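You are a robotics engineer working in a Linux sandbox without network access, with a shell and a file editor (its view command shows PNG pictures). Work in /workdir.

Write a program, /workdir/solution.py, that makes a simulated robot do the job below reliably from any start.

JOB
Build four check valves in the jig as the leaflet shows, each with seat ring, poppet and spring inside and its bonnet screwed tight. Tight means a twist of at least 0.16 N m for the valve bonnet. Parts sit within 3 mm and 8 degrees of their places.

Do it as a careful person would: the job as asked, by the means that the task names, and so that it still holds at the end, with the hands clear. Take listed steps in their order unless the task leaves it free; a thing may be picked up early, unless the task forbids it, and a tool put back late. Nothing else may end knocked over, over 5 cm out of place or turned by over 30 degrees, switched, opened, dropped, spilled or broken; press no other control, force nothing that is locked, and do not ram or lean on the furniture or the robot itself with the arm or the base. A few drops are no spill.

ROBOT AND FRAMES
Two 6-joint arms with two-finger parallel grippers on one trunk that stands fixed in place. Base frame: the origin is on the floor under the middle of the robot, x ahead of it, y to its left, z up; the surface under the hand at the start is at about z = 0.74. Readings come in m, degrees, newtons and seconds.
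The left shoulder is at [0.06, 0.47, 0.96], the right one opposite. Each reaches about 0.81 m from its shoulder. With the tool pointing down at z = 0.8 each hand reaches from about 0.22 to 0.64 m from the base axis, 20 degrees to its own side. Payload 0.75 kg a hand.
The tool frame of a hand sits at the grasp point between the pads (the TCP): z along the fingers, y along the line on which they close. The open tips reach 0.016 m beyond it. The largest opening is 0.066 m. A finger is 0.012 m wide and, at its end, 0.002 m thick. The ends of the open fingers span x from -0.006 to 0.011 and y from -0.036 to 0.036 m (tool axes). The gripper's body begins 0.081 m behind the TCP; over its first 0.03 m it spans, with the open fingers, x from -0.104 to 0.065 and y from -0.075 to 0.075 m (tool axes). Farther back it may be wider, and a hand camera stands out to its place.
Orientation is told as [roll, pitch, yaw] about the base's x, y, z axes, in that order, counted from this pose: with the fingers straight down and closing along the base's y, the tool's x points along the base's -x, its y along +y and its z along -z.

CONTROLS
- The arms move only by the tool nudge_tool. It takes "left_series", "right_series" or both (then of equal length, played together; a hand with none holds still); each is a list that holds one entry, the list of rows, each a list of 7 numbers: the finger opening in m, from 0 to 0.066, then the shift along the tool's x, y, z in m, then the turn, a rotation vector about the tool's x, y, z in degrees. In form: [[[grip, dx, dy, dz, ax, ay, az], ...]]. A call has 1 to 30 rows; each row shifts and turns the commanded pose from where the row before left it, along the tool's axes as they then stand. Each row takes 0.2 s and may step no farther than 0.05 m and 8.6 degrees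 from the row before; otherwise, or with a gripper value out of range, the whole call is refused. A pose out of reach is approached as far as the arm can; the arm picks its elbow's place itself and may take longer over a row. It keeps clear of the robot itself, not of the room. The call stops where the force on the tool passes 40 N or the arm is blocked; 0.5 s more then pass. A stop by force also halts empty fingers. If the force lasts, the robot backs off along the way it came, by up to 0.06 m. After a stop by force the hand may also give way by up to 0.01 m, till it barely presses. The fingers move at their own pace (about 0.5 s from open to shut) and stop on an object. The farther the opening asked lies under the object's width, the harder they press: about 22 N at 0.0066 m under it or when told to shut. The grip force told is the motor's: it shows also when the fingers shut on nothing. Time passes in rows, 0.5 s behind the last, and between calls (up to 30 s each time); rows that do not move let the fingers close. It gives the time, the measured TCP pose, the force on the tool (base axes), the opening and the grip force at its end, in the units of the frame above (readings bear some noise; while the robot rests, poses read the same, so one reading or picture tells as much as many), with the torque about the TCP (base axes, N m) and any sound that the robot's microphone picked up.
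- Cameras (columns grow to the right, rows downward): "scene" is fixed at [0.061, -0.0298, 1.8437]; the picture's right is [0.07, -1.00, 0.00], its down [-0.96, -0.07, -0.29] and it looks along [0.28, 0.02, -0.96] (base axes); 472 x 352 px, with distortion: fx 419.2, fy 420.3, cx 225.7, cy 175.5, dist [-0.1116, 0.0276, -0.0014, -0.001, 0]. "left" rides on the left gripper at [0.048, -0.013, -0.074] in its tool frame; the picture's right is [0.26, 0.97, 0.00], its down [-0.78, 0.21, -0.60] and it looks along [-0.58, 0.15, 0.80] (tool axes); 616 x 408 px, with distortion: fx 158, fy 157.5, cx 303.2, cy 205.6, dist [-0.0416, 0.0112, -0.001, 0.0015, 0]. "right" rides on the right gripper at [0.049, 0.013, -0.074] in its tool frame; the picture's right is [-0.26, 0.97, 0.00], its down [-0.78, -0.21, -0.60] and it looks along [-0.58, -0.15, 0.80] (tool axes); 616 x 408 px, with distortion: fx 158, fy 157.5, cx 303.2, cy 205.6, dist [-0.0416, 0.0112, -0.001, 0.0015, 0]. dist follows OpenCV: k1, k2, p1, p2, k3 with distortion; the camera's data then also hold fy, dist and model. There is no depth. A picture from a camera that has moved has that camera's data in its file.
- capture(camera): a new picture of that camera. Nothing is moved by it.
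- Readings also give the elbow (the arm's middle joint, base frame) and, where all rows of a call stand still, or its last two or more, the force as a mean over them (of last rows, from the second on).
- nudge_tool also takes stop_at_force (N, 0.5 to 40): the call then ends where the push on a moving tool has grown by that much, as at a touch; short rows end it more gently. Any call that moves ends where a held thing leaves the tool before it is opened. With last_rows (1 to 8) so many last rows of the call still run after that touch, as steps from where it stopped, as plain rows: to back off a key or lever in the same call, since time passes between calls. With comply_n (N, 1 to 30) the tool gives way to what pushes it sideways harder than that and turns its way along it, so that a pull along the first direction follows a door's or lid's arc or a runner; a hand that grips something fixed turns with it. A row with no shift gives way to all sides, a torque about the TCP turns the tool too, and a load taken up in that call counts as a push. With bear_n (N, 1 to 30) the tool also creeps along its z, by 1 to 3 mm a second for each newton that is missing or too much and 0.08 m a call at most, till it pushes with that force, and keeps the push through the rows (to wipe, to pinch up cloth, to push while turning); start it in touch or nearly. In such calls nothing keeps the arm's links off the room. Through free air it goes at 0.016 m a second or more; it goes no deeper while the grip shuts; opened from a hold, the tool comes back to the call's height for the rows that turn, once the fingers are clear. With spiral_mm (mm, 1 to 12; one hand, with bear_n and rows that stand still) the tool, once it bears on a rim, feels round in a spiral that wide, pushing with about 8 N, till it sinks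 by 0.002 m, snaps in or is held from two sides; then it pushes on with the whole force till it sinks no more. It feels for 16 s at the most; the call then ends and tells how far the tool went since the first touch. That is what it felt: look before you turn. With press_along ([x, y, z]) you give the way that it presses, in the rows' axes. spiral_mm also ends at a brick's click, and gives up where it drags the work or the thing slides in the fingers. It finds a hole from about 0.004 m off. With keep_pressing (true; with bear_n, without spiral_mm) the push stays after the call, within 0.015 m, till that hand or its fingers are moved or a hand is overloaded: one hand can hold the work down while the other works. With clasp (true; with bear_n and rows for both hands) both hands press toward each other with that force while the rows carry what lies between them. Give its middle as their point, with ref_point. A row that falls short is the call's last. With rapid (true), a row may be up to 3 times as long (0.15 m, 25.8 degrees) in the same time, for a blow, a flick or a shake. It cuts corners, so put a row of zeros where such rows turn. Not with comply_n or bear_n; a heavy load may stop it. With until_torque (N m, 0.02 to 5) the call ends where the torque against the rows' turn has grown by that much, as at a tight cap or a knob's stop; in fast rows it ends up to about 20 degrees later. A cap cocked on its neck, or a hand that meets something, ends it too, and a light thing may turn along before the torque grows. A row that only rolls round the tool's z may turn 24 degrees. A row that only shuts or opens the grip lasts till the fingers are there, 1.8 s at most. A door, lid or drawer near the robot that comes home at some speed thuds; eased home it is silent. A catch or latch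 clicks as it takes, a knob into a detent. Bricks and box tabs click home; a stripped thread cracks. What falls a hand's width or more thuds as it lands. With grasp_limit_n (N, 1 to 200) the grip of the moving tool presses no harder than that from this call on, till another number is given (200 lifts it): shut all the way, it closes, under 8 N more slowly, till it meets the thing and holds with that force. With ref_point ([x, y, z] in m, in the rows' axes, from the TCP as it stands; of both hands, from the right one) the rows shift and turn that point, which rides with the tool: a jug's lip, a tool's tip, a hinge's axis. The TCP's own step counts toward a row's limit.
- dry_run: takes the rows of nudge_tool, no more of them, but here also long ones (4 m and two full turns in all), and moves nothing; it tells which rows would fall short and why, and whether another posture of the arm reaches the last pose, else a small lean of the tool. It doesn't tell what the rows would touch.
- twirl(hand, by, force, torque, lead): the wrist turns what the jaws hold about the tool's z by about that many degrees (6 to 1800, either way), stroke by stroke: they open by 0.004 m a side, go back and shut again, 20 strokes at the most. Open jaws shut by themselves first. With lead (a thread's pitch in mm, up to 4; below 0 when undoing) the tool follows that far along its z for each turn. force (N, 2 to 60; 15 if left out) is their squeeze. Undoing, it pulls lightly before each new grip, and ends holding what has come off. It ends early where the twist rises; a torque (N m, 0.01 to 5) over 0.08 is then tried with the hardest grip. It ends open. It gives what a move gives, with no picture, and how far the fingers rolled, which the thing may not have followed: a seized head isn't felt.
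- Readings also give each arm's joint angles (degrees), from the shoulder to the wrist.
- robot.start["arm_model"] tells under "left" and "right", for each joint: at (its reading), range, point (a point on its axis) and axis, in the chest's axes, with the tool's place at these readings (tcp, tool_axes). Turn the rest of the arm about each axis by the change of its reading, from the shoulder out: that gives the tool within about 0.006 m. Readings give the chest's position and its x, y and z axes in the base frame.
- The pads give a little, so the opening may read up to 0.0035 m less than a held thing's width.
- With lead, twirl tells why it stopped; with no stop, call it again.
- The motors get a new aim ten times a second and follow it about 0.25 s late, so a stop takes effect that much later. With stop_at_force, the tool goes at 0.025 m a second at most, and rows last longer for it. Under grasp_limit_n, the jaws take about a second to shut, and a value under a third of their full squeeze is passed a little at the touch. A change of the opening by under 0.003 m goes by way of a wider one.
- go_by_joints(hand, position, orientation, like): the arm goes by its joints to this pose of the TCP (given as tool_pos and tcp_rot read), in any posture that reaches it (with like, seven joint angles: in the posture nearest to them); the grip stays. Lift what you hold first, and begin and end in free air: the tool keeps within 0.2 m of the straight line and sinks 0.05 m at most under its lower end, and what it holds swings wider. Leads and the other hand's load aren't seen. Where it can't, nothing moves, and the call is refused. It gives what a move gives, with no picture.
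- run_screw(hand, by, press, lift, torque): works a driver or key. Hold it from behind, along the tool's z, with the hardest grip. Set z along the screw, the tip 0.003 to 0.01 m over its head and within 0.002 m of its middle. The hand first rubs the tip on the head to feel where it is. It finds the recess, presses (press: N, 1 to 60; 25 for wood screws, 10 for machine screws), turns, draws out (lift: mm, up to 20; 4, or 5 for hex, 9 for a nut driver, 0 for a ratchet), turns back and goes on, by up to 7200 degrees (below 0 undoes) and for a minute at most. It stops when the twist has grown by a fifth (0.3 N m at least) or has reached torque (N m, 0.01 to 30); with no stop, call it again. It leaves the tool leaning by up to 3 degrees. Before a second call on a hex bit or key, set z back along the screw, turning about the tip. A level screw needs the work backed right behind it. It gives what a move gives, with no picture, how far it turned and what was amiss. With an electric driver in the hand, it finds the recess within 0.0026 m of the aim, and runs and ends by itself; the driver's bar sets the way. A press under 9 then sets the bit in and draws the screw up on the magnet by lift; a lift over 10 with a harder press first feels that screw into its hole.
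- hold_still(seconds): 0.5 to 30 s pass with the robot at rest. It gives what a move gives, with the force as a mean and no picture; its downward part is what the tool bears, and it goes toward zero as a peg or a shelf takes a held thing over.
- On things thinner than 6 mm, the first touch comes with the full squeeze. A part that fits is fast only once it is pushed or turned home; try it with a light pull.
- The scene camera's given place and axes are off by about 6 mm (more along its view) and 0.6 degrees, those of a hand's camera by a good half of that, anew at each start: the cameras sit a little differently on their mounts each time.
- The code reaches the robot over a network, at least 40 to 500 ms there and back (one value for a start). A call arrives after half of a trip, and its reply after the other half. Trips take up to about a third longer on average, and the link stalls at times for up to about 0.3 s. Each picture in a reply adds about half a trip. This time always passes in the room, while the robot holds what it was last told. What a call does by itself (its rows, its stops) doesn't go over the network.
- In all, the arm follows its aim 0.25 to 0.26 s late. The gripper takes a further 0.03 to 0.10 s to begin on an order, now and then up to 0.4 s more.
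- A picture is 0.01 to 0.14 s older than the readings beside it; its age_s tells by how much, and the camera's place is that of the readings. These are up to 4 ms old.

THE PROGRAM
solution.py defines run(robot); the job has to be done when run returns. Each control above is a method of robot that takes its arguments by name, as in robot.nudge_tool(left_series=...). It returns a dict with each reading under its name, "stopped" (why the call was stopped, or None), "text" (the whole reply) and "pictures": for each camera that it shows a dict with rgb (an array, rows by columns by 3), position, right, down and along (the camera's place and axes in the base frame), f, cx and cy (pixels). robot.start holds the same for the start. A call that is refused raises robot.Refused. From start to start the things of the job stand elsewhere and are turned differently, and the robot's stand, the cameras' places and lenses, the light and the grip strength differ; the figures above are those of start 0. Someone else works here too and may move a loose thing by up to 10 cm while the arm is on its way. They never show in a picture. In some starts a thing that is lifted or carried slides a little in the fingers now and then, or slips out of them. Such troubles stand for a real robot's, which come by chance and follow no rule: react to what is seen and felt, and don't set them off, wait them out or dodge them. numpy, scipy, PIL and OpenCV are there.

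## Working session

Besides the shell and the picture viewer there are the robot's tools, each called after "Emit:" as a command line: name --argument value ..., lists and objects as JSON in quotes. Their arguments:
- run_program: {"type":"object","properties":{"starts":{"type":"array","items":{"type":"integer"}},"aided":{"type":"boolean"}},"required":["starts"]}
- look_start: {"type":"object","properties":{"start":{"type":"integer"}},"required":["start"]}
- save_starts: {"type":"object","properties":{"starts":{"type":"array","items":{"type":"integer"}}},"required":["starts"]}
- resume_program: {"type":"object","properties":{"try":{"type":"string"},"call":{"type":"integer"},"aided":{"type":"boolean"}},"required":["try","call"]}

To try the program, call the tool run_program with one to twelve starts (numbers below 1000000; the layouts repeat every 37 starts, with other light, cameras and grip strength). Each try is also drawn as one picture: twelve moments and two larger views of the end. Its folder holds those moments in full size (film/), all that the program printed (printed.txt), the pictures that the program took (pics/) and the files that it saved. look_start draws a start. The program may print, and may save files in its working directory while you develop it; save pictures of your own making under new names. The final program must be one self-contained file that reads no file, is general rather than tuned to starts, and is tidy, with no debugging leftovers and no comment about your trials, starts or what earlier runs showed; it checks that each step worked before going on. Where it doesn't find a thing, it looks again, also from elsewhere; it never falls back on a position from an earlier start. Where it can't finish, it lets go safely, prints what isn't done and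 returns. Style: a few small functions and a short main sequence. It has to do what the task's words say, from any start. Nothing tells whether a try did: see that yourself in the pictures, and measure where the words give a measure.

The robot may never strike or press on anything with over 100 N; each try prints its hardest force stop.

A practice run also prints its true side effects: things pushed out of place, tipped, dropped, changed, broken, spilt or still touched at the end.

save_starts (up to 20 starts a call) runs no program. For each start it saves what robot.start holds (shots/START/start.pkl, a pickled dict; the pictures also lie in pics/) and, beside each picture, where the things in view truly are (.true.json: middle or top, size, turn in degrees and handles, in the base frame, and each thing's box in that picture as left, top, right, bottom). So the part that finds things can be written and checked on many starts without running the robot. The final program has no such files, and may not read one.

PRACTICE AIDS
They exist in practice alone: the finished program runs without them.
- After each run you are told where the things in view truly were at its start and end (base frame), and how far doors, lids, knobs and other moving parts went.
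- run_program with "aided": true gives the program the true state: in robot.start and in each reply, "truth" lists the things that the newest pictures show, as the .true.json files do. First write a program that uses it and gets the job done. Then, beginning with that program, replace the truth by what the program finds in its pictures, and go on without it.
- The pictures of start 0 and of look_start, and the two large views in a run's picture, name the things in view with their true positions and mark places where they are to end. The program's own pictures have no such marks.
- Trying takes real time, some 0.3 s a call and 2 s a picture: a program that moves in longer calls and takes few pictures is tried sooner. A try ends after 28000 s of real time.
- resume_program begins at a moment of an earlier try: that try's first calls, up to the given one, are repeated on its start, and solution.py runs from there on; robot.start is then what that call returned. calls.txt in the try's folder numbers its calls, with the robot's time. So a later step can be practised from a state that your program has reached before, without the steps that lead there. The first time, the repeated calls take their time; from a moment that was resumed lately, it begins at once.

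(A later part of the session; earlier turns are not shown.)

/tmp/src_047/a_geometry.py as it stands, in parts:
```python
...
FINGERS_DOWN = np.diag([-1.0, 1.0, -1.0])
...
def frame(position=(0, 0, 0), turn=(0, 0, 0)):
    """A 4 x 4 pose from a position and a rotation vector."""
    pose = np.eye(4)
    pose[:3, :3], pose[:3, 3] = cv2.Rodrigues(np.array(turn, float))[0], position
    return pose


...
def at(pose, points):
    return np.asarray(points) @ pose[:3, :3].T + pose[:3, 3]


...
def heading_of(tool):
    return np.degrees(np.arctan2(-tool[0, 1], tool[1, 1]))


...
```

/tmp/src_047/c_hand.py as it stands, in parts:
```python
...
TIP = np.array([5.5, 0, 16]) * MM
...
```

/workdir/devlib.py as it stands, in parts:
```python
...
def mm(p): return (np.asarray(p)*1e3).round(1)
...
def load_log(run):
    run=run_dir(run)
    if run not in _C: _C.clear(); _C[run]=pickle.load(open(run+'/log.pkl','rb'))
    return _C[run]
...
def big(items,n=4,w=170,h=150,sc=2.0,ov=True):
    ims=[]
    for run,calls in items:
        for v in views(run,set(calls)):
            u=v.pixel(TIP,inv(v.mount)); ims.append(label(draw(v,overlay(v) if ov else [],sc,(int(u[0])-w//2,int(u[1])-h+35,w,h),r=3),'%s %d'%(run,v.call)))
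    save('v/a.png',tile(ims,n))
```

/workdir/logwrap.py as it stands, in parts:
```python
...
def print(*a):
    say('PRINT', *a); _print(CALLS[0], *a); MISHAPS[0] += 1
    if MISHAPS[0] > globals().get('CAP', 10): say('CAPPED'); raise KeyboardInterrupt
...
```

```bash
cd /workdir && awk '$1>=815 && $1<=972' runs/047_start56/log.txt | cut -c1-170 | head -70; echo ======; awk '$1>=1130 && $1<=1165' runs/047_start58/log.txt | cut -c1-170; awk '$1>=1220 && $1<=1448' runs/047_start58/log.txt | cut -c1-150 | head -70; sed -n '/^def big/,$p' devlib.py
```

```text
819      lower [ 0.  -0.2  0.6] [-1.2  1.7  7.2]
820    load [ 0.4 -0.  -1.2] change [-0.1 -0.1 -0.1] [-0.2  0.5 -0.1] 0.76 w 34.0 
820    target [0.3 0.3] 0.67 jig 0.81 off [-0.1 -0.8  1.4] AT [-1.5  0.7 33.3]
820    FELT bonnet [-1.5  0.7 33.3] shift [-1.8  1.3] tips 45.3 [-1.2  1.7  7.2]
823    placed bonnet 3 [ 0.2 -0.  32.7] yaw 20.9 tilt 0.0 0.74
823    CONFIRM bonnet 3 [ 0.2 -0.  32.7] yaw 20.9 tilt 0.0 0.74 
823  strokes 3 left [25, np.int64(-55)]
826    placed bonnet 3 [ 0.1  0.  32. ] yaw 20.6 tilt 0.0 0.70
826    CONFIRM bonnet 3 [ 0.1  0.  32. ] yaw 20.6 tilt 0.0 0.70 
832    twist -0.04 w 33.8 hd -84.6
837    twist 0.03 w 34.0 hd -84.9
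844    twist -0.04 w 33.8 hd -84.9
851    twist 0.02 w 34.0 hd -84.9
857    twist -0.04 w 34.0 hd -85.0
865    twist -0.00 w 34.0 hd -84.8
873    twist -0.05 w 34.0 hd -84.9
878    twist 0.01 w 33.8 hd -85.0
884    twist -0.07 w 33.6 hd -84.9
889    twist 0.01 w 33.8 hd -84.7
894    twist 0.00 w 33.8 hd -85.1
899    twist -0.04 w 33.6 hd -84.9
908    twist -0.02 w 33.6 hd -84.7
915    twist -0.06 w 33.6 hd -85.2
920    twist -0.05 w 33.6 hd -85.1
926    twist 0.01 w 33.6 hd -84.7
934    twist -0.00 w 33.6 hd -84.9
939    twist -0.11 w 33.6 hd -84.7
952    ! nudge_tool stopped in row 18 (left hand): the held thing left the tool; the commanded pose is now the measured one []
952    twist 0.03 w 0.0 hd -85.3
953    twist -0.04 w 0.0 hd -87.9
954    twist 0.02 w 0.0 hd -91.0
955    twist 0.03 w 0.0 hd -94.1
959    placed bonnet 3 False 0.34
962    placed bonnet 3 False 0.27
965    placed bonnet 3 False 0.38
968    placed bonnet 3 False 0.31
968    CONFIRM bonnet 3 False 0.31 
968 PRINT trying again: the bonnet does not rest in its place
971  closely left [549.4  16.5] []
======
1131      centre 0.0,0.3,7.1 0.2,0.8,2.3 0.3,0.2,-0.0
1132    loose [629.4 378.6 740.7] yaw 57.7 tilt 0.0 0.71 
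1133      centre 0.5,-0.1,1.1 -0.3,0.2,0.1
1134      sink 0.0,0.0,2.9 0.0,-0.2,0.4 fz 4
1134    closed in [-0.3 -0.1  0.1]
1135    shut 33.9 [629.  378.6 753.4]
1136    load [-1.2  0.   0.1] change [ 0.8 -0.5 -0.1] [-0.6 -0.6  0.4] 0.68 w 33.9 
1136    gripped 33.9 33.2 [-1.2  0.   0.1]
1136  insert 2 -45
1140    load [-1.  -0.  -0.1] change [-0.2  0.   0.1] [-0.1  0.  -0.1] 0.70 w 33.9 
1140    target [-0.2 -0.2] 0.26 jig 0.85 off [ 0.2 -0.5  1.3] AT [-1.1 -0.  54.1]
1142    load [-0.9 -0.  -0.2] change [-0.   0.1  0.1] [ 0.1 -0.1  0. ] 0.70 w 33.9 
1142    target [-0.2 -0.2] 0.25 jig 0.88 off [ 0.3 -0.6  1.2] AT [-1.9  3.3 42.5]
1147      lower [ 0.2 -0.4  0.3] [ 2.5 -2.   3.5]
1148    load [-1.  -0.  -0.2] change [-0. -0.  0.] [-0.1  0.   0. ] 0.75 w 33.9 
1148    target [-0.2 -0.2] 0.33 jig 0.97 off [ 0.1 -0.9  1.3] AT [-2.5  1.  32.9]
1148    FELT bonnet [-2.5  1.  32.9] shift [-2.6  1.6] tips 45.5 [ 2.5 -2.   3.5]
1151    placed bonnet 2 False 0.36
1154    placed bonnet 2 False 0.44
1157    placed bonnet 2 False 0.43
1160    placed bonnet 2 False 0.35
1160    CONFIRM bonnet 2 False 0.35 
1160 PRINT trying again: the bonnet does not rest in its place
1163  closely left [552.9  52.2] []
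1221    load [-0.8  0.  -0.6] change [-0.  -0.1 -0.1] [-0.1 -0.2 -0.3] 0.67 w 33.9 
1221    target [-0.3 -0.3] 0.40 jig 0.89 off [ 0.2 -0.6  1.3] AT [-0.6 -0.8 54.9]
1223    load [-0.7 -0.  -0.7] change [-0.1 -0.   0.1] [-0.   0.  -0.1] 0.69 w 33.9 
1223    target [-0.2 -0.2] 0.34 jig 0.91 off [ 0.4 -0.5  1.2] AT [-3.2  2.3 44.1]
1231      lower [ 0.9 -0.9  1.8] [-12.   10.9   4. ]
1232    load [-0.7 -0.  -0.9] change [-0.3 -0.1  0.2] [-0.2  1.  -0.6] 0.69 w 33.9 
1232    target [-0.2 -0.2] 0.28 jig 0.91 off [ 0.2 -0.8  1.3] AT [-2.2  0.7 34.6]
1232    FELT bonnet [-2.2  0.7 34.6] shift [-2.7  1.6] tips 46.5 [-12.   10.9   4. ]
1235    placed bonnet 2 [-0.4  0.9 34.3] yaw 16.6 tilt 0.0 0.71
1235    CONFIRM bonnet 2 [-0.4  0.9 34.3] yaw 16.6 tilt 0.0 0.71 
1235  strokes 2 left [20, np.int64(-55)]
1238    placed bonnet 2 [-0.5  0.7 34.6] yaw 17.3 tilt 0.0 0.70
1238    CONFIRM bonnet 2 [-0.5  0.7 34.6] yaw 17.3 tilt 0.0 0.70 
1246    twist -0.01 w 33.9 hd -85.1
1254    twist 0.03 w 33.9 hd -85.1
1261    twist 0.04 w 33.9 hd -85.2
1266    twist 0.01 w 33.9 hd -84.9
1274    twist -0.02 w 33.9 hd -84.9
1280    twist -0.01 w 33.9 hd -84.8
1288    twist 0.02 w 33.9 hd -85.0
1293    twist 0.04 w 33.9 hd -84.7
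1298    twist -0.03 w 33.9 hd -84.7
1304    twist 0.03 w 33.9 hd -84.8
1310    twist 0.01 w 33.9 hd -84.7
1317    twist -0.00 w 33.9 hd -85.2
1326    twist 0.03 w 0.0 hd -84.9
1331    twist 0.04 w 0.0 hd -85.1
1336    twist 0.03 w 0.0 hd -85.0
1341    twist 0.04 w 0.0 hd -85.0
1346    twist -0.03 w 0.0 hd -84.9
1354    twist 0.02 w 0.0 hd -85.0
1363    twist 0.03 w 0.0 hd -85.0
1368    twist 0.02 w 0.0 hd -85.1
1373    twist 0.02 w 0.0 hd -84.9
1378    twist 0.04 w 0.0 hd -85.0
1385    twist 0.09 w 0.0 hd -85.0
1390    twist 0.05 w 0.0 hd -85.1
1400    twist 0.02 w 0.0 hd -85.0
1405    twist 0.04 w 0.0 hd -84.7
1413    twist 0.02 w 0.0 hd -85.3
1420    twist 0.01 w 0.0 hd -85.2
1427    twist 0.05 w 0.0 hd -85.1
1433    twist -0.01 w 0.0 hd -85.1
1437    placed bonnet 2 False 0.34
1440    placed bonnet 2 False 0.34
1443    placed bonnet 2 False 0.34
1446    placed bonnet 2 False 0.25
1446    CONFIRM bonnet 2 False 0.25 
1446 PRINT trying again: the bonnet does not rest in its place
def big(items,n=4,w=170,h=150,sc=2.0,ov=True):
    ims=[]
    for run,calls in items:
        for v in views(run,set(calls)):
            u=v.pixel(TIP,inv(v.mount)); ims.append(label(draw(v,overlay(v) if ov else [],sc,(int(u[0])-w//2,int(u[1])-h+35,w,h),r=3),'%s %d'%(run,v.call)))
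    save('v/a.png',tile(ims,n))
```

```bash
cd /workdir && python - <<'P'
from devlib import *
L=load_log('47:56')
caps=[r['call'] for n,k,r in L if n=='capture' and 815<=r['call']<=970]; print(caps)
L2=load_log('47:58')
caps2=[r['call'] for n,k,r in L2 if n=='capture' and (1138<=r['call']<=1162 or 1230<=r['call']<=1440)]; print(caps2)
big([('47:56',caps[:12]),('47:58',caps2[:16])],n=6,w=170,h=170,sc=1.6,ov=False)
P
```

```text
[820, 823, 826, 829, 869, 903, 946, 959, 962, 965, 968]
[1140, 1142, 1148, 1151, 1154, 1157, 1160, 1232, 1235, 1238, 1243, 1284, 1323, 1360, 1394, 1437, 1440]
```

View /workdir/v/a.png

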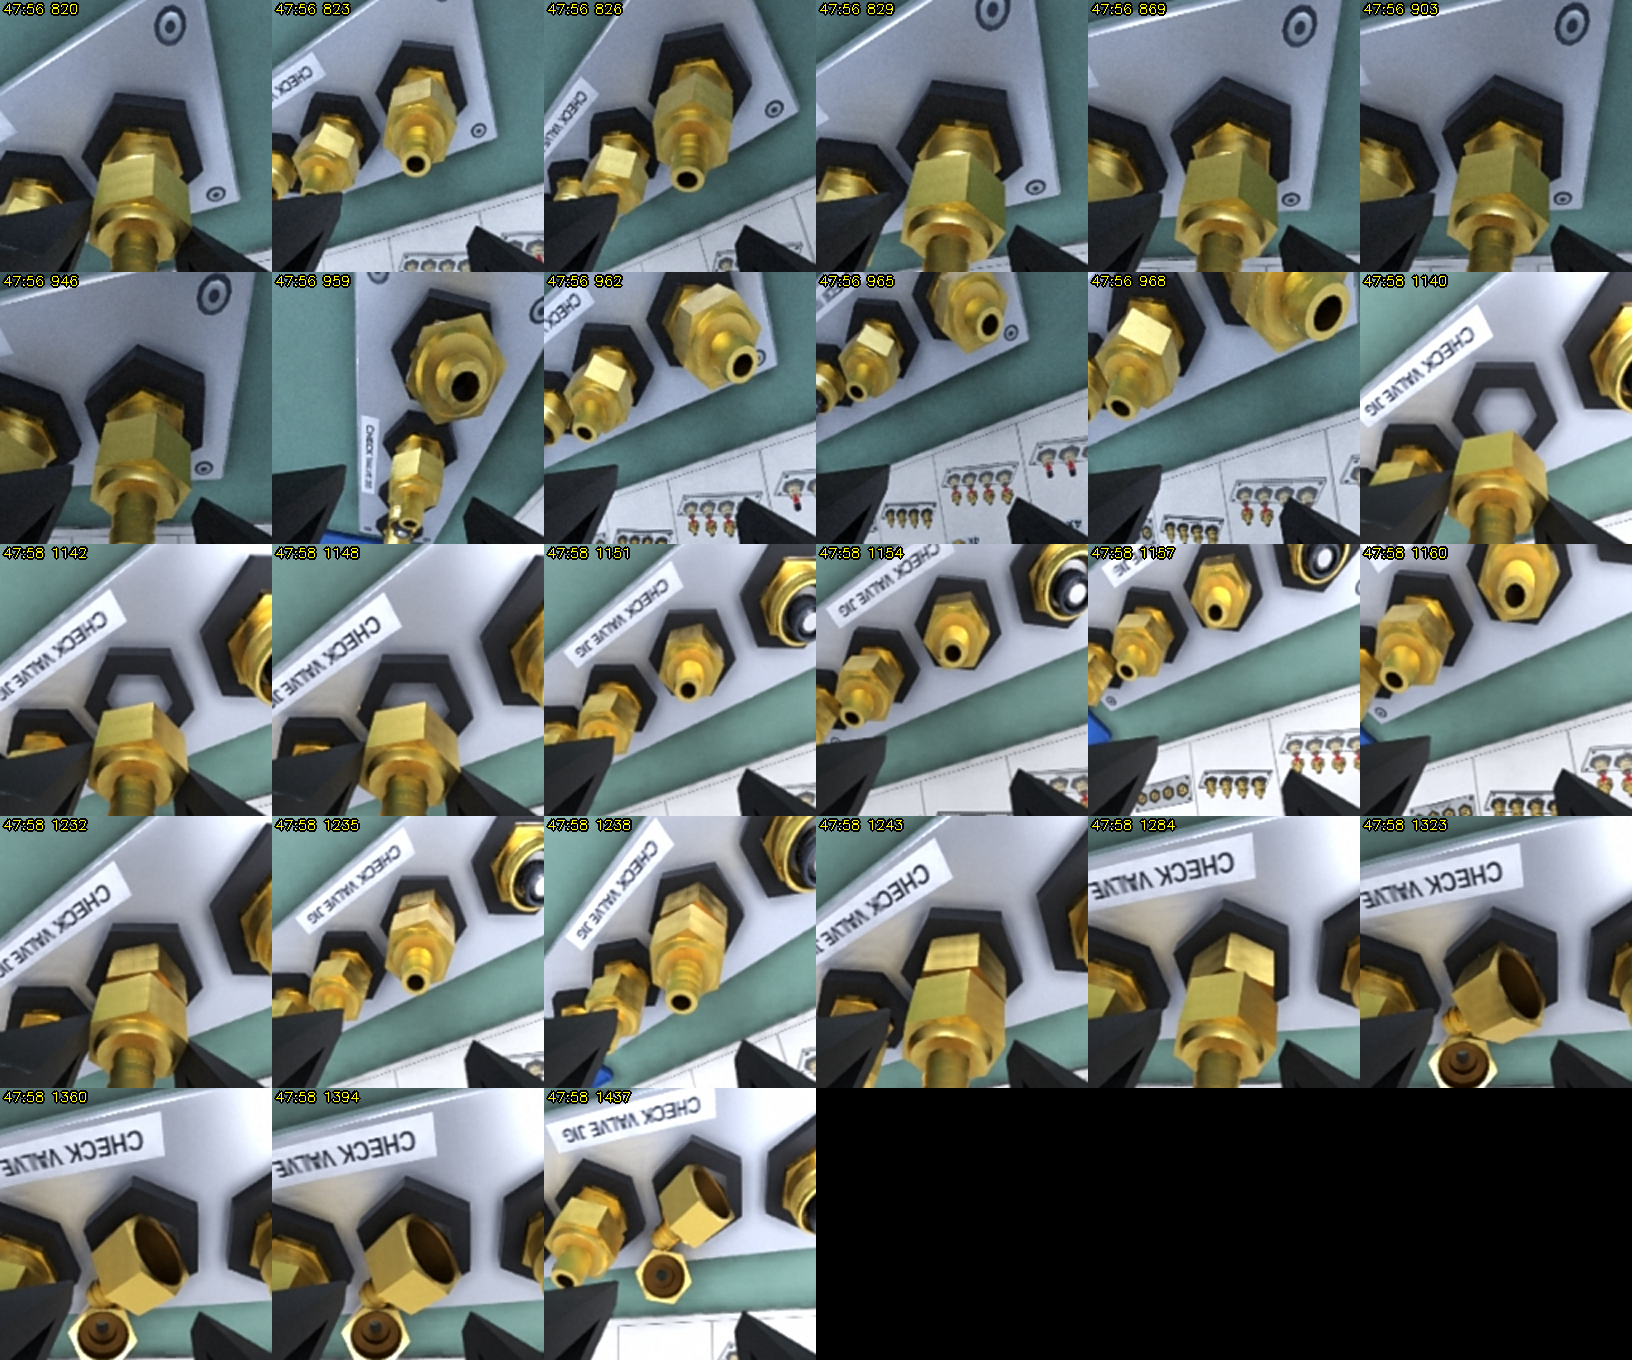

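```bash
cd /workdir && grep -E "STEP|CONFIRM" runs/047_start58/log.txt | awk '$1>430 && $1<800' | cut -c1-110 | head -40; python - <<'P'
from devlib import *
L=load_log('47:56')
for n,k,r in L:
    if n in('note','start'): continue
    if 930<=r['call']<=958:
        s='left'
        rows=k.get('left_series',[[]])[0]
        print(r['call'],n,len(rows),{a:b for a,b in k.items() if 'series' not in a and a not in('like',)} if n!='go_by_joints' else '', (np.array(r[s+'_tool_pos'])*1e3).round(1),r[s+'_tcp_rot'],r[s+'_force'],r[s+'_moment'],r[s+'_gripper_width'],r[s+'_grasp_force'], r.get('sound'))
P
```

```text
433    CONFIRM seat ring 3 [ 0.2  0.1 13.8] yaw 2.5 tilt 0.0 0.59 
433 STEP fit poppet 1 t=818
463    CONFIRM poppet 1 [ 0.5 -0.1 21.7] yaw 0.0 tilt 0.0 0.66 
463 STEP fit poppet 0 t=869
500    CONFIRM poppet 0 [-0.3 -0.2 22. ] yaw 0.0 tilt 0.0 0.55 
500 STEP fit poppet 2 t=937
531    CONFIRM poppet 2 [ 0.1 -0.6 23. ] yaw -0.0 tilt 0.0 0.70 
531 STEP fit poppet 3 t=993
564    CONFIRM poppet 3 [ 0.5 -0.4 22.5] yaw 0.0 tilt 0.0 0.65 
564 STEP fit spring 1 t=1046
606    CONFIRM spring 1 [-0.5 -0.3 27.9] yaw 0.3 tilt 0.0 0.60 
606 STEP fit spring 0 t=1120
649    CONFIRM spring 0 [-0.2  0.1 27.8] yaw -1.0 tilt 0.0 0.62 
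649 STEP fit spring 2 t=1190
699    CONFIRM spring 2 [-0.2  0.2 27.6] yaw -0.2 tilt 0.0 0.59 
699 STEP fit spring 3 t=1295
773    CONFIRM spring 3 [ 0.2  0.1 27.8] yaw 2.5 tilt 0.0 0.45 
773 STEP fit bonnet 1 t=1431
930 nudge_tool 4 {} [522.6  27.9 815.5] [4.1, -26.5, -30.7] [15.5, -16.6, -1.5] [0.24, 0.25, 0.1] 0.0496 0.1 None
931 nudge_tool 4 {} [521.1  26.9 813.6] [3.7, -26.4, -30.9] [3.7, -4.4, -0.7] [0.1, 0.02, 0.05] 0.0496 0.0 None
932 nudge_tool 4 {} [521.9  28.2 813.7] [3.9, -26.4, -30.7] [-6.7, 5.8, -0.7] [-0.27, -0.14, -0.12] 0.0496 0.2 None
933 nudge_tool 3 {} [521.8  27.5 814.1] [3.9, -26.5, -30.8] [3.0, -3.5, -0.1] [-0.09, 0.05, 0.05] 0.0336 22.7 None
934 nudge_tool 18 {'until_torque': 0.25} [521.4  31.5 807.8] [3.7, -22.8, -89.7] [-23.9, 15.1, 3.0] [-0.11, -0.28, 0.13] 0.0336 22.6 None
935 nudge_tool 3 {} [523.   34.2 804.9] [3.3, -22.4, -89.5] [-16.4, 11.9, 2.1] [-0.03, 0.15, -0.02] 0.0496 0.0 None
936 nudge_tool 16 {} [522.   29.1 811.2] [3.8, -26.2, -30.8] [-16.2, 18.9, 2.0] [-0.26, -0.15, -0.09] 0.0496 0.1 None
937 nudge_tool 4 {} [521.5  28.2 813.1] [4.3, -26.3, -30.9] [0.0, 2.8, -6.9] [-0.34, -0.16, -0.09] 0.0496 0.0 None
938 nudge_tool 3 {} [521.3  27.7 814.2] [4.1, -26.3, -30.7] [1.0, 0.7, -2.0] [-0.26, -0.13, -0.1] 0.0336 23.1 None
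939 nudge_tool 18 {'until_torque': 0.25} [521.7  32.2 807.4] [3.3, -22.8, -89.3] [-22.2, 15.7, 2.2] [-0.12, -0.36, 0.28] 0.0336 22.7 None
940 nudge_tool 3 {} [523.3  32.9 806.8] [3.6, -22.5, -89.6] [-8.1, 5.8, 2.4] [-0.01, -0.03, 0.01] 0.0504 0.1 None
941 nudge_tool 16 {} [521.6  28.1 812.4] [4.0, -26.5, -31.1] [-16.3, 19.6, 2.6] [-0.29, -0.14, -0.06] 0.0504 0.0 None
942 nudge_tool 4 {} [521.9  27.7 815.2] [3.7, -26.3, -30.2] [-8.4, 8.0, 0.6] [0.2, 0.12, 0.05] 0.0504 0.1 None
943 nudge_tool 4 {} [521.9  27.5 815.4] [3.8, -26.3, -30.5] [3.7, -4.5, -2.6] [-0.13, -0.01, 0.03] 0.0504 0.0 None
944 nudge_tool 4 {} [521.9  27.5 815.5] [3.8, -26.3, -30.5] [3.6, -3.7, -2.1] [-0.1, -0.01, 0.05] 0.0504 0.1 None
945 nudge_tool 4 {} [522.   27.5 815.6] [3.8, -26.3, -30.6] [4.2, -5.7, 0.0] [0.22, 0.27, 0.13] 0.0504 0.0 NoneTraceback (most recent call last):
  File "<stdin>", line 8, in <module>
KeyError: 'left_tool_pos'
```

```bash
cd /workdir && python - <<'P'
from devlib import *
L=load_log('47:56')
for n,k,r in L:
    if n in('note','start','capture'): continue
    if 946<=r['call']<=958:
        s='left'
        rows=k.get('left_series',[[]])[0]
        print(r['call'],n,len(rows),{a:b for a,b in k.items() if 'series' not in a and a not in('like',)} if n!='go_by_joints' else '', (np.array(r[s+'_tool_pos'])*1e3).round(1),r[s+'_tcp_rot'],r[s+'_force'],r[s+'_moment'],r[s+'_gripper_width'],r[s+'_grasp_force'], r['time_s'])
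P
awk '$1>=675 && $1<=775' runs/047_start58/log.txt | cut -c1-170
```

```text
947 nudge_tool 4 {} [522.8  27.7 813.7] [4.0, -26.8, -30.8] [4.8, -5.7, 3.2] [0.22, 0.26, 0.09] 0.0504 0.1 1683.5
948 nudge_tool 4 {} [521.9  28.6 813.1] [4.1, -26.4, -30.8] [-13.3, 16.0, 0.2] [-0.24, -0.2, -0.12] 0.0504 0.0 1685.0
949 nudge_tool 4 {} [522.2  28.5 814.4] [4.1, -26.5, -30.8] [-15.7, 16.6, 0.6] [-0.22, -0.28, -0.09] 0.0504 0.0 1686.4
950 nudge_tool 4 {} [521.6  27.1 814.4] [3.9, -26.4, -31.0] [-8.6, 10.1, 3.3] [0.12, 0.04, -0.03] 0.0504 0.0 1687.8
951 nudge_tool 3 {} [521.8  27.2 814.3] [3.8, -26.4, -30.9] [0.0, 0.4, 5.1] [0.29, 0.23, 0.05] 0.0336 22.6 1689.3
952 nudge_tool 18 {'until_torque': 0.25} [520.5  24.1 817.7] [4.0, -24.2, -90.2] [11.8, -8.3, 0.9] [0.26, 0.18, -0.11] 0.0 17.5 1694.8
953 nudge_tool 4 {} [519.2  23.6 822.3] [4.3, -24.2, -92.9] [-20.1, 16.2, 0.4] [-0.27, -0.22, 0.15] 0.0 17.4 1696.2
954 nudge_tool 4 {} [520.   23.6 825.4] [4.7, -24.1, -96.1] [-19.7, 14.0, 0.8] [-0.04, -0.22, 0.09] 0.0 17.5 1697.7
955 nudge_tool 4 {} [518.7  23.4 825.2] [4.5, -24.2, -99.0] [-23.9, 17.9, 1.0] [-0.1, -0.29, 0.11] 0.0 17.6 1699.1
956 nudge_tool 3 {} [519.6  23.2 825. ] [4.6, -24.2, -99.7] [-24.0, 18.6, 1.3] [-0.07, -0.34, 0.1] 0.0502 0.0 1700.7
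957 nudge_tool 5 {} [515.   26.4 853.5] [1.9, -23.0, -98.6] [-2.5, 1.9, -8.6] [-0.24, -0.19, 0.08] 0.0502 0.1 1702.3
958 go_by_joints 0  [515.3  26.7 855.8] [2.1, -22.9, -98.8] [-14.8, 11.9, -3.0] [-0.23, -0.12, 0.08] 0.0502 0.0 1703.2
678      settle True 8 [-0.  -0.6 -1.2]
682      wiggled (0.004,) [526.9  69.2 812.8] [15.8 18.2  7.3]
684      wiggled (0.005,) [522.8  65.4 793.7] [18.9 21.5  0.1]
684      lower [-1.5 -0.6 -8. ] [18.9 21.5  0.1]
685    load [-2.1 -0.9  0.8] change [0. 0. 0.] [-0.  0. -0.] 0.00 w 13.7 
685    target [-0.2 -0.3] 0.59 jig 0.88 off [ 0.5 -1.  -0.6] AT [-1.3 -1.4 28.5]
685    FELT spring [-1.3 -1.4 28.5] shift [-0.5 -0.5] tips 41.8 [18.9 21.5  0.1]
689      centre -1.3,-1.4,0.0 -0.9,-1.1,-0.1 -1.1,-1.3,0.1 0.3,-0.7,1.1 0.0,-0.0,0.9
692    placed spring 2 False 0.59
694    ! nudge_tool None ['heard: thud']
699    placed spring 2 [-0.2  0.2 27.6] yaw -0.2 tilt 0.0 0.59
699    CONFIRM spring 2 [-0.2  0.2 27.6] yaw -0.2 tilt 0.0 0.59 
699 STEP fit spring 3 t=1295
699  pick spring right (15, 65) [ 590.1 -141.1  742. ] yaw 0.0 tilt 0.0 0.90
706    loose [ 586.7 -142.5  742.7] yaw 0.0 tilt 0.0 0.78 
708    loose [ 585.9 -142.8  744.5] yaw 0.0 tilt 0.0 0.81 
717      centre 1.2,-0.2,12.8 1.2,0.8,14.7 1.4,1.4,15.0 0.7,1.1,14.7 1.3,0.6,15.7 1.5,1.7,16.5 1.0,0.6,14.0 0.7,0.4,13.4 -0.4,-0.4,8.3
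718    loose [ 586.  -143.1  744.6] yaw -0.0 tilt 0.0 0.88 
722      centre -0.6,-0.2,9.3 0.6,1.3,9.2 0.5,0.2,5.2 0.6,0.1,3.0 0.1,-0.3,-0.5
725      sink 0.0,0.0,2.3 0.3,0.1,2.1 -0.2,-0.1,0.8 -0.8,-0.3,-2.3 fz 5
725    closed in [-0.7 -0.7 -2.6]
726    shut 14.4 [ 585.3 -143.7  755.7]
727    load [-2.6 -0.2 -2.2] change [ 0.6  0.8 -0.1] [-0.2  0.1 -0. ] 1.00 w 14.4 
727    gripped 14.4 32.8 [-2.6 -0.2 -2.2]
727  set_down [410.1  32.  754. ] lean 15 heading 60
731    load [-2.6 -0.3 -2.1] change [ 0.1  0.1 -0.1] [ 0.1 -0.1 -0. ] 1.00 w 14.4 
737      lower [1.6 2.1 6.9] [ 4.3  5.6 10.1]
739    put [412.9  35.9 742. ] yaw -5.4 tilt 0.0
739  pick spring left (10, -45) [412.9  35.9 742. ] yaw -5.4 tilt 0.0 1.00
746    loose [412.4  36.1 740.7] yaw -0.0 tilt 0.0 0.81 
748    loose [412.9  36.  739.2] yaw 0.0 tilt 0.0 0.88 
751      centre -1.0,0.7,4.5 1.3,-2.4,2.9 0.2,-0.8,-0.8
752    loose [413.2  35.9 738.7] yaw -0.0 tilt 0.0 0.99 
752      centre -0.2,-0.6,0.7
753      sink 0.0,0.0,3.5 -0.8,1.2,0.0 fz 4
753    closed in [-1.   0.6 -0.3]
754    shut 13.7 [412.7  36.1 752.3]
755    load [ 0.4  0.1 -0.3] change [-0.6  0.7 -0.2] [-0.2  0.1 -0. ] 0.93 w 13.7 
755    gripped 13.7 33.4 [ 0.4  0.1 -0.3]
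755  insert 3 -40
759    load [ 0.5  0.  -0.7] change [-0.2  0.1  0.4] [-0.1  0.  -0. ] 0.93 w 13.7 
759    target [0.5 0.4] 0.75 jig 0.90 off [ 0.3 -0.6  1.1] AT [ 0.4 -2.4 63.6]
761    load [ 0.7  0.1 -0.7] change [-0.1  0.2 -0.1] [0.2 0.  0. ] 0.91 w 13.7 
761    target [0.5 0.4] 0.77 jig 0.89 off [ 0.1 -0.9  0.9] AT [-1.1  0.1 51.6]
768      lower [-0.7  0.5 -1.6] [-5.9  4.7  3.6]
769    load [ 0.7  0.  -0.6] change [-0.  0. -0.] [ 0.1 -0.   0. ] 0.70 w 13.7 
769    target [0.3 0.2] 0.45 jig 0.85 off [ 0.1 -0.9  1. ] AT [-1.2  1.3 35. ]
769    FELT spring [-1.2  1.3 35. ] shift [-0.5  0.4] tips 48.5 [-5.9  4.7  3.6]
770      centre -1.2,1.3,0.0 0.3,0.1,-1.0
773    placed spring 3 [ 0.2  0.1 27.8] yaw 2.5 tilt 0.0 0.45
773    CONFIRM spring 3 [ 0.2  0.1 27.8] yaw 2.5 tilt 0.0 0.45 
773 STEP fit bonnet 1 t=1431
773  pick bonnet left (25, -80) [456.8 328.4 742. ] yaw 10.0 tilt 0.0 0.97
```

```bash
cd /workdir && python - <<'P'
from devlib import *
L2=load_log('47:58')
caps2=[r['call'] for n,k,r in L2 if n=='capture' and (685<=r['call']<=775)]; print(caps2)
big([('47:58',caps2[:18])],n=6,w=200,h=190,sc=1.35,ov=False)
P
```

```text
[685, 692, 699, 706, 708, 718, 727, 731, 746, 748, 752, 755, 759, 761, 769, 773]
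```

View /workdir/v/a.png

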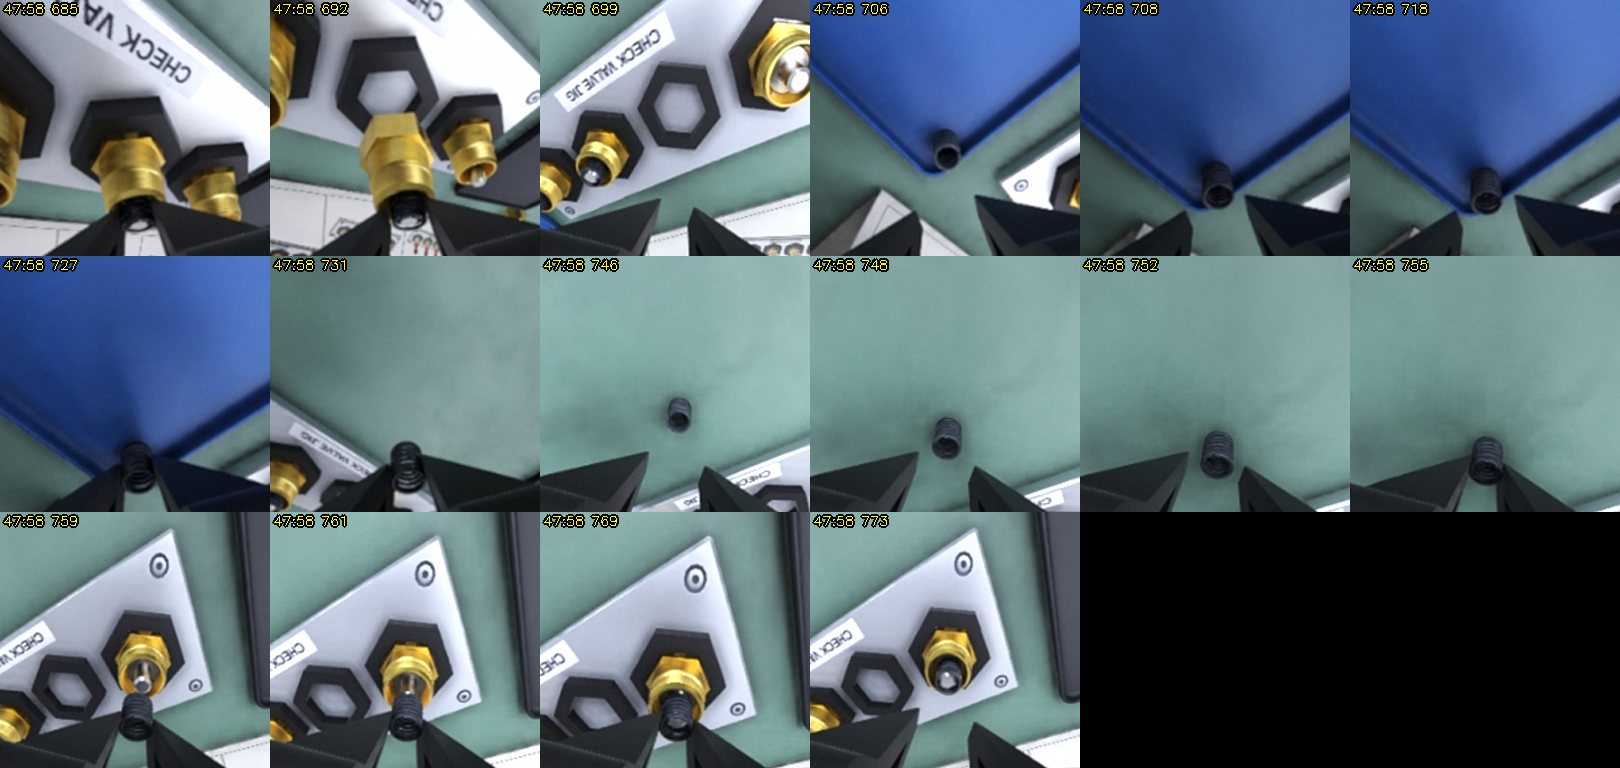

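```bash
cd /workdir && awk '$1>=262' runs/047_start60/log.txt | grep -vE "centre|sink|loose|load|lower|target" | cut -c1-230 | head -50; python - <<'P'
from devlib import *
import glob
L=load_log('47:58')
for n,k,r in L:
    if n in('note','start','capture'): continue
    if 689<=r['call']<=691: print(r['call'],r['right_gripper_width'],r['right_grasp_force'],k['right_series'][0][-1][0])
    if r['call'] in(1304,1310,1317,1326,1331,1336,1341): print(r['call'],(np.array(r['left_tool_pos'])*1e3).round(1),r['left_tcp_rot'],r['left_force'],r['left_gripper_width'])
L=load_log('47:56')
print([r['text'] for n,k,r in L if n=='nudge_tool' and r['call']==952][0][:900])
P
```

```text
265    FELT body [ 0.6  0.4 -0.7] shift [-0.5 -0.2] tips 17.8 [10.7  6.8  7.2]
268    placed body 0 [ 0.4 -0.1 -0.2] yaw -0.0 tilt 0.0 0.59
268    CONFIRM body 0 [ 0.4 -0.1 -0.2] yaw -0.0 tilt 0.0 0.59 
268 STEP fit seat ring 2 t=438
268  pick seat ring right (30, 30) [ 713.3 -317.6  742. ] yaw 0.0 tilt 0.0 1.04
283    closed in [0.2 0.2 0.3]
284    shut 18.9 [ 712.  -315.4  745.6]
285    gripped 18.9 23.1 [-1.8  0.1  1.3]
285  insert 2 35
287    ! nudge_tool stopped in row 5 (right hand): the held thing left the tool; the commanded pose is now the measured one []
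287 PRINT trying again: stopped in row 5 (right hand): the held thing left the tool; the commanded pose is now the measured one
292  closely right [ 631.2 -162.5] [('sea', 0.64)]
292 searched [0, 0, 0, 0, 0] [('spr', 480, -45, 1, np.True_), ('sea', 656, -24, 0.98, np.True_)]
292  pick seat ring right (30, 40) [496.8  -6.9 742. ] yaw 0.0 tilt 0.0 1.06
302    closed in [-0.9 -1.1 -0.2]
303    shut 19.1 [493.9  -8.8 746. ]
304    gripped 19.1 23.2 [-3.3  0.2  1. ]
304  insert 2 40
314      settle True 5 [ 0.5  0.3 -0. ]
320    FELT seat ring [-0.5 -0.6 37.8] shift [-0.5 -0.4] tips 42.7 [-8.5 -7.7  5.7]
323    placed seat ring 2 False 0.63
326    placed seat ring 2 [-0.2  0.2 13.7] yaw 2.1 tilt 0.0 0.63
326    CONFIRM seat ring 2 [-0.2  0.2 13.7] yaw 2.1 tilt 0.0 0.63 
326 STEP fit seat ring 3 t=517
326  pick seat ring right (40, -20) [ 406.3 -358.9  742. ] yaw 0.0 tilt 0.0 1.10
341    closed in [1.  0.8 1.5]
342    shut 19.3 [ 407.7 -356.5  751.2]
343    gripped 19.3 23.2 [ 1.   0.1 -0.2]
343  insert 3 50
344    ! nudge_tool stopped in row 25 (right hand): the held thing left the tool; the commanded pose is now the measured one []
344 PRINT trying again: stopped in row 25 (right hand): the held thing left the tool; the commanded pose is now the measured one
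349  closely right [ 442.3 -192.1] []
349 searched [0, 0, 0, 0, 0] [('sea', 656, -24, 0.98, np.True_), ('sea', 474, -178, 1.04, np.True_)]
349  pick seat ring right (40, 90) [ 474.  -177.7  742. ] yaw 0.0 tilt 0.0 1.04
361    closed in [-2.2  0.  -0.9]
362    shut 19.1 [ 469.7 -178.2  745.3]
363    gripped 19.1 22.8 [-1.2  0.3 -0.6]
363  insert 3 50
375      wiggled (0.004,) [577.9  37.5 795.7] [17.8 16.2  6.9]
377      wiggled (0.005,) [577.7  37.3 795.5] [18.4 16.8  7. ]
378    FELT seat ring [ 1.4  1.5 39.2] shift [-0.4 -0.5] tips 43.6 [18.4 16.8  7. ]
381    placed seat ring 3 False 0.50
388    placed seat ring 3 [-0.5  0.3 13.8] yaw 1.0 tilt 0.0 0.50
388    CONFIRM seat ring 3 [-0.5  0.3 13.8] yaw 1.0 tilt 0.0 0.50 
388 STEP fit seat ring 1 t=620
388  pick seat ring right (46, 5) [ 765.2 -319.7  742. ] yaw 0.0 tilt 0.0 1.00
404    closed in [-0.4  0.4  0.1]
405    shut 19.3 [ 764.  -318.8  745. ]
406    gripped 19.3 23.2 [-0.5 -0.1  0.6]
406  set_down [428.3 -32.  745.7] lean 46 heading 25
689 0.0137 32.6 0.0
690 0.0179 0.1 0.025345000000000003
691 0.0179 0.1 0.025345000000000003
1304 [524.4  70.3 808.4] [1.2, -18.1, -86.3] [-20.1, 13.5, 2.8] 0.0339
1310 [524.6  72.7 807.3] [0.9, -18.1, -86.1] [-18.8, 12.4, 1.6] 0.0339
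1317 [524.  71. 809.] [1.0, -18.4, -86.6] [-16.5, 11.2, 2.8] 0.0339
1326 [524.5  72.5 806.4] [1.2, -18.3, -86.4] [-18.7, 12.2, 1.7] 0.0
1331 [524.   71.6 807.1] [0.9, -18.0, -86.5] [-14.4, 9.6, 1.1] 0.0
1336 [524.3  72.2 807.9] [1.4, -18.0, -86.5] [-18.5, 13.5, 0.9] 0.0
1341 [526.6  71.4 808.1] [0.9, -18.2, -86.3] [-20.1, 14.3, 2.4] 0.0
time_s: 1694.8
left_tool_pos: [0.5205, 0.0241, 0.8177]
left_tcp_rot: [4.0, -24.2, -90.2]
left_force: [11.8, -8.3, 0.9]
left_mean force: [-19.64, 11.74, 7.47]
left_moment: [0.26, 0.18, -0.11]
left_gripper_width: 0.0
left_grasp_force: 17.5
left_joint angles: [39.2, 57.5, 0.0, 46.3, 18.6, 58.7, -57.5]
left_elbow: [0.2809, 0.2899, 1.0711]
right_tool_pos: [0.3341, -0.3547, 0.9807]
right_tcp_rot: [2.1, 0.2, 17.3]
right_force: [-0.7, 0.8, -0.5]
right_mean force: [0.38, -0.08, -0.2]
right_moment: [0.0, -0.01, -0.01]
right_gripper_width: 0.0498
right_grasp_force: 0.0
right_joint angles: [21.4, -9.4, 0.0, 115.9, 2.2, 73.6, 3.4]
right_elbow: [0.0691, -0.4658, 1.2663]
left joints allow a turn about the tool's z of: [110.0, -230.0]
chest position: [0.0001, -0.0002, 0.9599]
chest axes: [[1.0, 0.0, 0.0], [0.0, 1.0, 0.0], [0.0, 0.0, 1.0]]
stopped in row 18 (left hand): the held thing left the tool; the 
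```

```bash
cd /workdir && cat > t150.py <<'P'
from devlib import *
import glob,sys
for s in range(49,60):
    L=[x for x in load_log('47:%d'%s) if x[0] in('nudge_tool','go_by_joints')]
    prev=None
    for i,(n,k,r) in enumerate(L):
        if 'until_torque' in k:
            side='left' if 'left_series' in k else 'right'
            def pose(r):
                p=frame(r[side+'_tool_pos']); p[:3,:3]=Rotation.from_euler('xyz',r[side+'_tcp_rot'],degrees=True).as_matrix()@FINGERS_DOWN; return p
            a,b=pose(L[i-1][2]),pose(r)
            d=mm(at(b,TIP)-at(a,TIP))
            if r['stopped']:
                print(s,r['call'],side[0],'lean %.0f'%np.degrees(np.arccos(-a[2,2])),'hd %.0f->%.0f'%(heading_of(a),heading_of(b)),'d',d,'prev',prev,'tw %.2f'%(np.array(r[side+'_moment'])@b[:3,2]),'w',r[side+'_gripper_width'],r['stopped'][11:17],r['stopped'][30:50])
            else: prev=d
P
python t150.py
```

```text
49 950 r lean 17 hd 81->58 d [0.4 0.3 0.6] prev [ 3.5 -0.4  3. ] tw -0.04 w 0.0342 row 9   the torque grew by 
49 1106 l lean 12 hd -33->-59 d [ 0.9  0.4 -0.7] prev [ 0.6  1.7 -0.9] tw -0.02 w 0.0336 row 10  the torque grew by 
49 1261 l lean 12 hd -33->-60 d [ 1.2  0.3 -0.2] prev [-0.2  0.3 -1.1] tw -0.08 w 0.0339 row 12  the torque grew by 
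49 1418 l lean 13 hd -28->-56 d [ 1.   1.5 -0.5] prev [ 1.   1.6 -1.1] tw 0.04 w 0.0336 row 11  the torque grew by 
50 867 l lean 17 hd -15->-55 d [-0.9  1.3 -2.2] prev [-1.5  3.  -3.3] tw -0.04 w 0.0334 row 13  the torque grew by 
50 1027 r lean 12 hd 89->43 d [-1.6  0.5  0.9] prev [-1.8  1.4  0.4] tw -0.03 w 0.0334 row 14 : the torque grew by
50 1176 l lean 11 hd -26->-54 d [-0.5  0.8 -1. ] prev [-1.8  1.2 -1.9] tw -0.13 w 0.0334 row 11  the torque grew by 
50 1350 r lean 11 hd 89->53 d [-1.3  0.9  0.7] prev [-1.   1.8  2.6] tw -0.02 w 0.0337 row 14 : the torque grew by
51 1021 l lean 21 hd -18->-55 d [-2.   1.1 -1.4] prev [-0.8  1.9 -3.2] tw -0.03 w 0.0336 row 14  the torque grew by 
51 1183 r lean 11 hd 91->50 d [-0.5  1.2  1.2] prev [-0.4  0.4  1.5] tw -0.06 w 0.0339 row 13 : the torque grew by
51 1342 l lean 10 hd -28->-30 d [ 0.1 -0.1 -0.2] prev [-0.3  1.  -1.4] tw 0.00 w 0.0336 row 4  the torque grew by t
51 1359 l lean 10 hd -35->-43 d [-0.2  0.2 -0.3] prev [-0.3  1.  -1.4] tw -0.01 w 0.0336 row 7  the torque grew by t
51 1515 l lean 11 hd -28->-47 d [ 0.1  0.1 -0.9] prev [-0.2  1.2 -1.2] tw -0.03 w 0.0336 row 8  the torque grew by t
52 1087 r lean 39 hd 76->38 d [-1.6 -3.2 -5.6] prev [-3.9 -3.9 -9.6] tw -0.06 w 0.0337 row 12 : the torque grew by
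52 1107 r lean 35 hd 32->31 d [ 0.1  0.3 -0.4] prev [-3.9 -3.9 -9.6] tw -0.03 w 0.0335 row 4   the torque grew by 
52 1123 r lean 35 hd 32->31 d [-0.6 -0.2 -0.4] prev [-3.9 -3.9 -9.6] tw -0.08 w 0.0338 row 4   the torque grew by 
52 1294 l lean 29 hd -17->-51 d [ 0.3 -0.9  0.4] prev [-1.8 -1.5  2.1] tw -0.06 w 0.0337 row 12  the torque grew by 
52 1497 r lean 29 hd 77->40 d [-1.3 -2.6 -4.7] prev [-3.6 -2.  -7.1] tw -0.04 w 0.0335 row 12 : the torque grew by
52 1513 r lean 26 hd 33->31 d [-0.2  0.  -0.3] prev [-3.6 -2.  -7.1] tw -0.05 w 0.0335 row 4   the torque grew by 
53 814 r lean 16 hd 78->58 d [-0.2 -0.7 -1.1] prev [-0.8 -1.6 -1.9] tw -0.08 w 0.0335 row 9   the torque grew by 
53 995 l lean 13 hd -31->-53 d [ 0.3 -1.1  1.7] prev [-0.1 -4.   4.5] tw -0.17 w 0.0335 row 9  the torque grew by t
53 1163 r lean 11 hd 88->52 d [-1.  -0.6 -1.1] prev [ 0.5 -1.6  0.4] tw 0.01 w 0.0335 row 12 : the torque grew by
53 1350 r lean 11 hd 88->43 d [ 0.1 -1.5 -1.1] prev [-1.2 -1.6 -1.2] tw 0.02 w 0.0335 row 15 : the torque grew by
54 952 l lean 33 hd -23->-42 d [ 0.4  2.1 -1.3] prev [ 2.5  7.2 -7.4] tw -0.01 w 0.0334 row 9  the torque grew by t
54 1139 r lean 21 hd 84->45 d [-0.3 -0.8 -1.1] prev [ 0.7 -1.1 -2.3] tw -0.03 w 0.0334 row 13 : the torque grew by
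54 1326 l lean 18 hd -28->-53 d [ 0.8  2.3 -2.4] prev [ 1.3  3.7 -3.9] tw -0.08 w 0.0336 row 11  the torque grew by 
54 1488 l lean 13 hd -33->-89 d [ 2.5  2.8 -2.6] prev [ 2.   3.9 -2.9] tw 0.04 w 0.0334 row 17  the torque grew by 
54 1508 l lean 12 hd -35->-46 d [ 0.5  0.3 -0.9] prev [ 2.   3.9 -2.9] tw 0.02 w 0.0334 row 7  the torque grew by t
55 810 r lean 18 hd 80->52 d [1.2 0.  0.3] prev [ 3.5 -0.8  1.9] tw -0.01 w 0.0335 row 10 : the torque grew by
55 969 r lean 8 hd 90->40 d [1.4 0.1 0.1] prev [ 1.6 -0.1  0. ] tw -0.04 w 0.0337 row 15 : the torque grew by
55 1150 r lean 8 hd 90->43 d [1.8 0.2 0.5] prev [2.2 0.2 0.3] tw -0.05 w 0.0337 row 15 : the torque grew by
55 1333 r lean 8 hd 85->49 d [ 1.   0.4 -0.3] prev [ 2.3 -0.4 -0. ] tw -0.01 w 0.0335 row 12 : the torque grew by
56 786 r lean 27 hd 72->31 d [-1.   0.1 -2.8] prev [-3.5 -0.2 -3.9] tw -0.09 w 0.0336 row 13 : the torque grew by
56 952 l lean 27 hd -29->-89 d [-2.6 -4.4  3.3] prev [-1.1  3.5 -6.9] tw 0.04 w 0.0 row 18  the held thing left
57 894 l lean 18 hd -20->-62 d [ 1.1 -0.6  2.3] prev [ 1.6 -1.9  3.5] tw 0.06 w 0.0335 row 14  the torque grew by 
57 1069 r lean 13 hd 87->45 d [ 0.1 -0.7 -0.8] prev [ 0.4 -1.6 -1.5] tw -0.01 w 0.0335 row 14 : the torque grew by
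57 1238 l lean 9 hd -31->-56 d [1.2 0.2 0.8] prev [ 1.7 -0.7  1.1] tw 0.00 w 0.0335 row 11  the torque grew by 
57 1421 l lean 9 hd -30->-56 d [ 0.3 -0.4  0.6] prev [ 1.1 -0.6  0.7] tw -0.04 w 0.0335 row 10  the torque grew by 
58 936 l lean 30 hd -21->-57 d [-1.4  0.1 -2.1] prev [-1.5  0.3 -3.6] tw -0.04 w 0.0335 row 12  the torque grew by 
58 1116 r lean 22 hd 84->55 d [-0.5 -1.3 -1.4] prev [-0.6 -3.6 -2.9] tw -0.05 w 0.0335 row 11 : the torque grew by
59 1033 l lean 30 hd -19->-45 d [0.4 0.9 0.3] prev [ 0.7  0.8 -0.4] tw -0.09 w 0.0336 row 11  the torque grew by 
59 1236 r lean 20 hd 86->45 d [ 1.5 -1.4 -0.4] prev [ 1.2 -1.  -0.1] tw -0.07 w 0.0335 row 13 : the torque grew by
59 1414 l lean 16 hd -23->-46 d [ 0.4  0.  -0.3] prev [-0.2  1.1 -0.1] tw 0.04 w 0.0335 row 10  the torque grew by 
59 1581 l lean 11 hd -28->-55 d [ 0.5  1.3 -0.3] prev [ 1.6  1.1 -1. ] tw -0.16 w 0.0336 row 11  the torque grew by 
```

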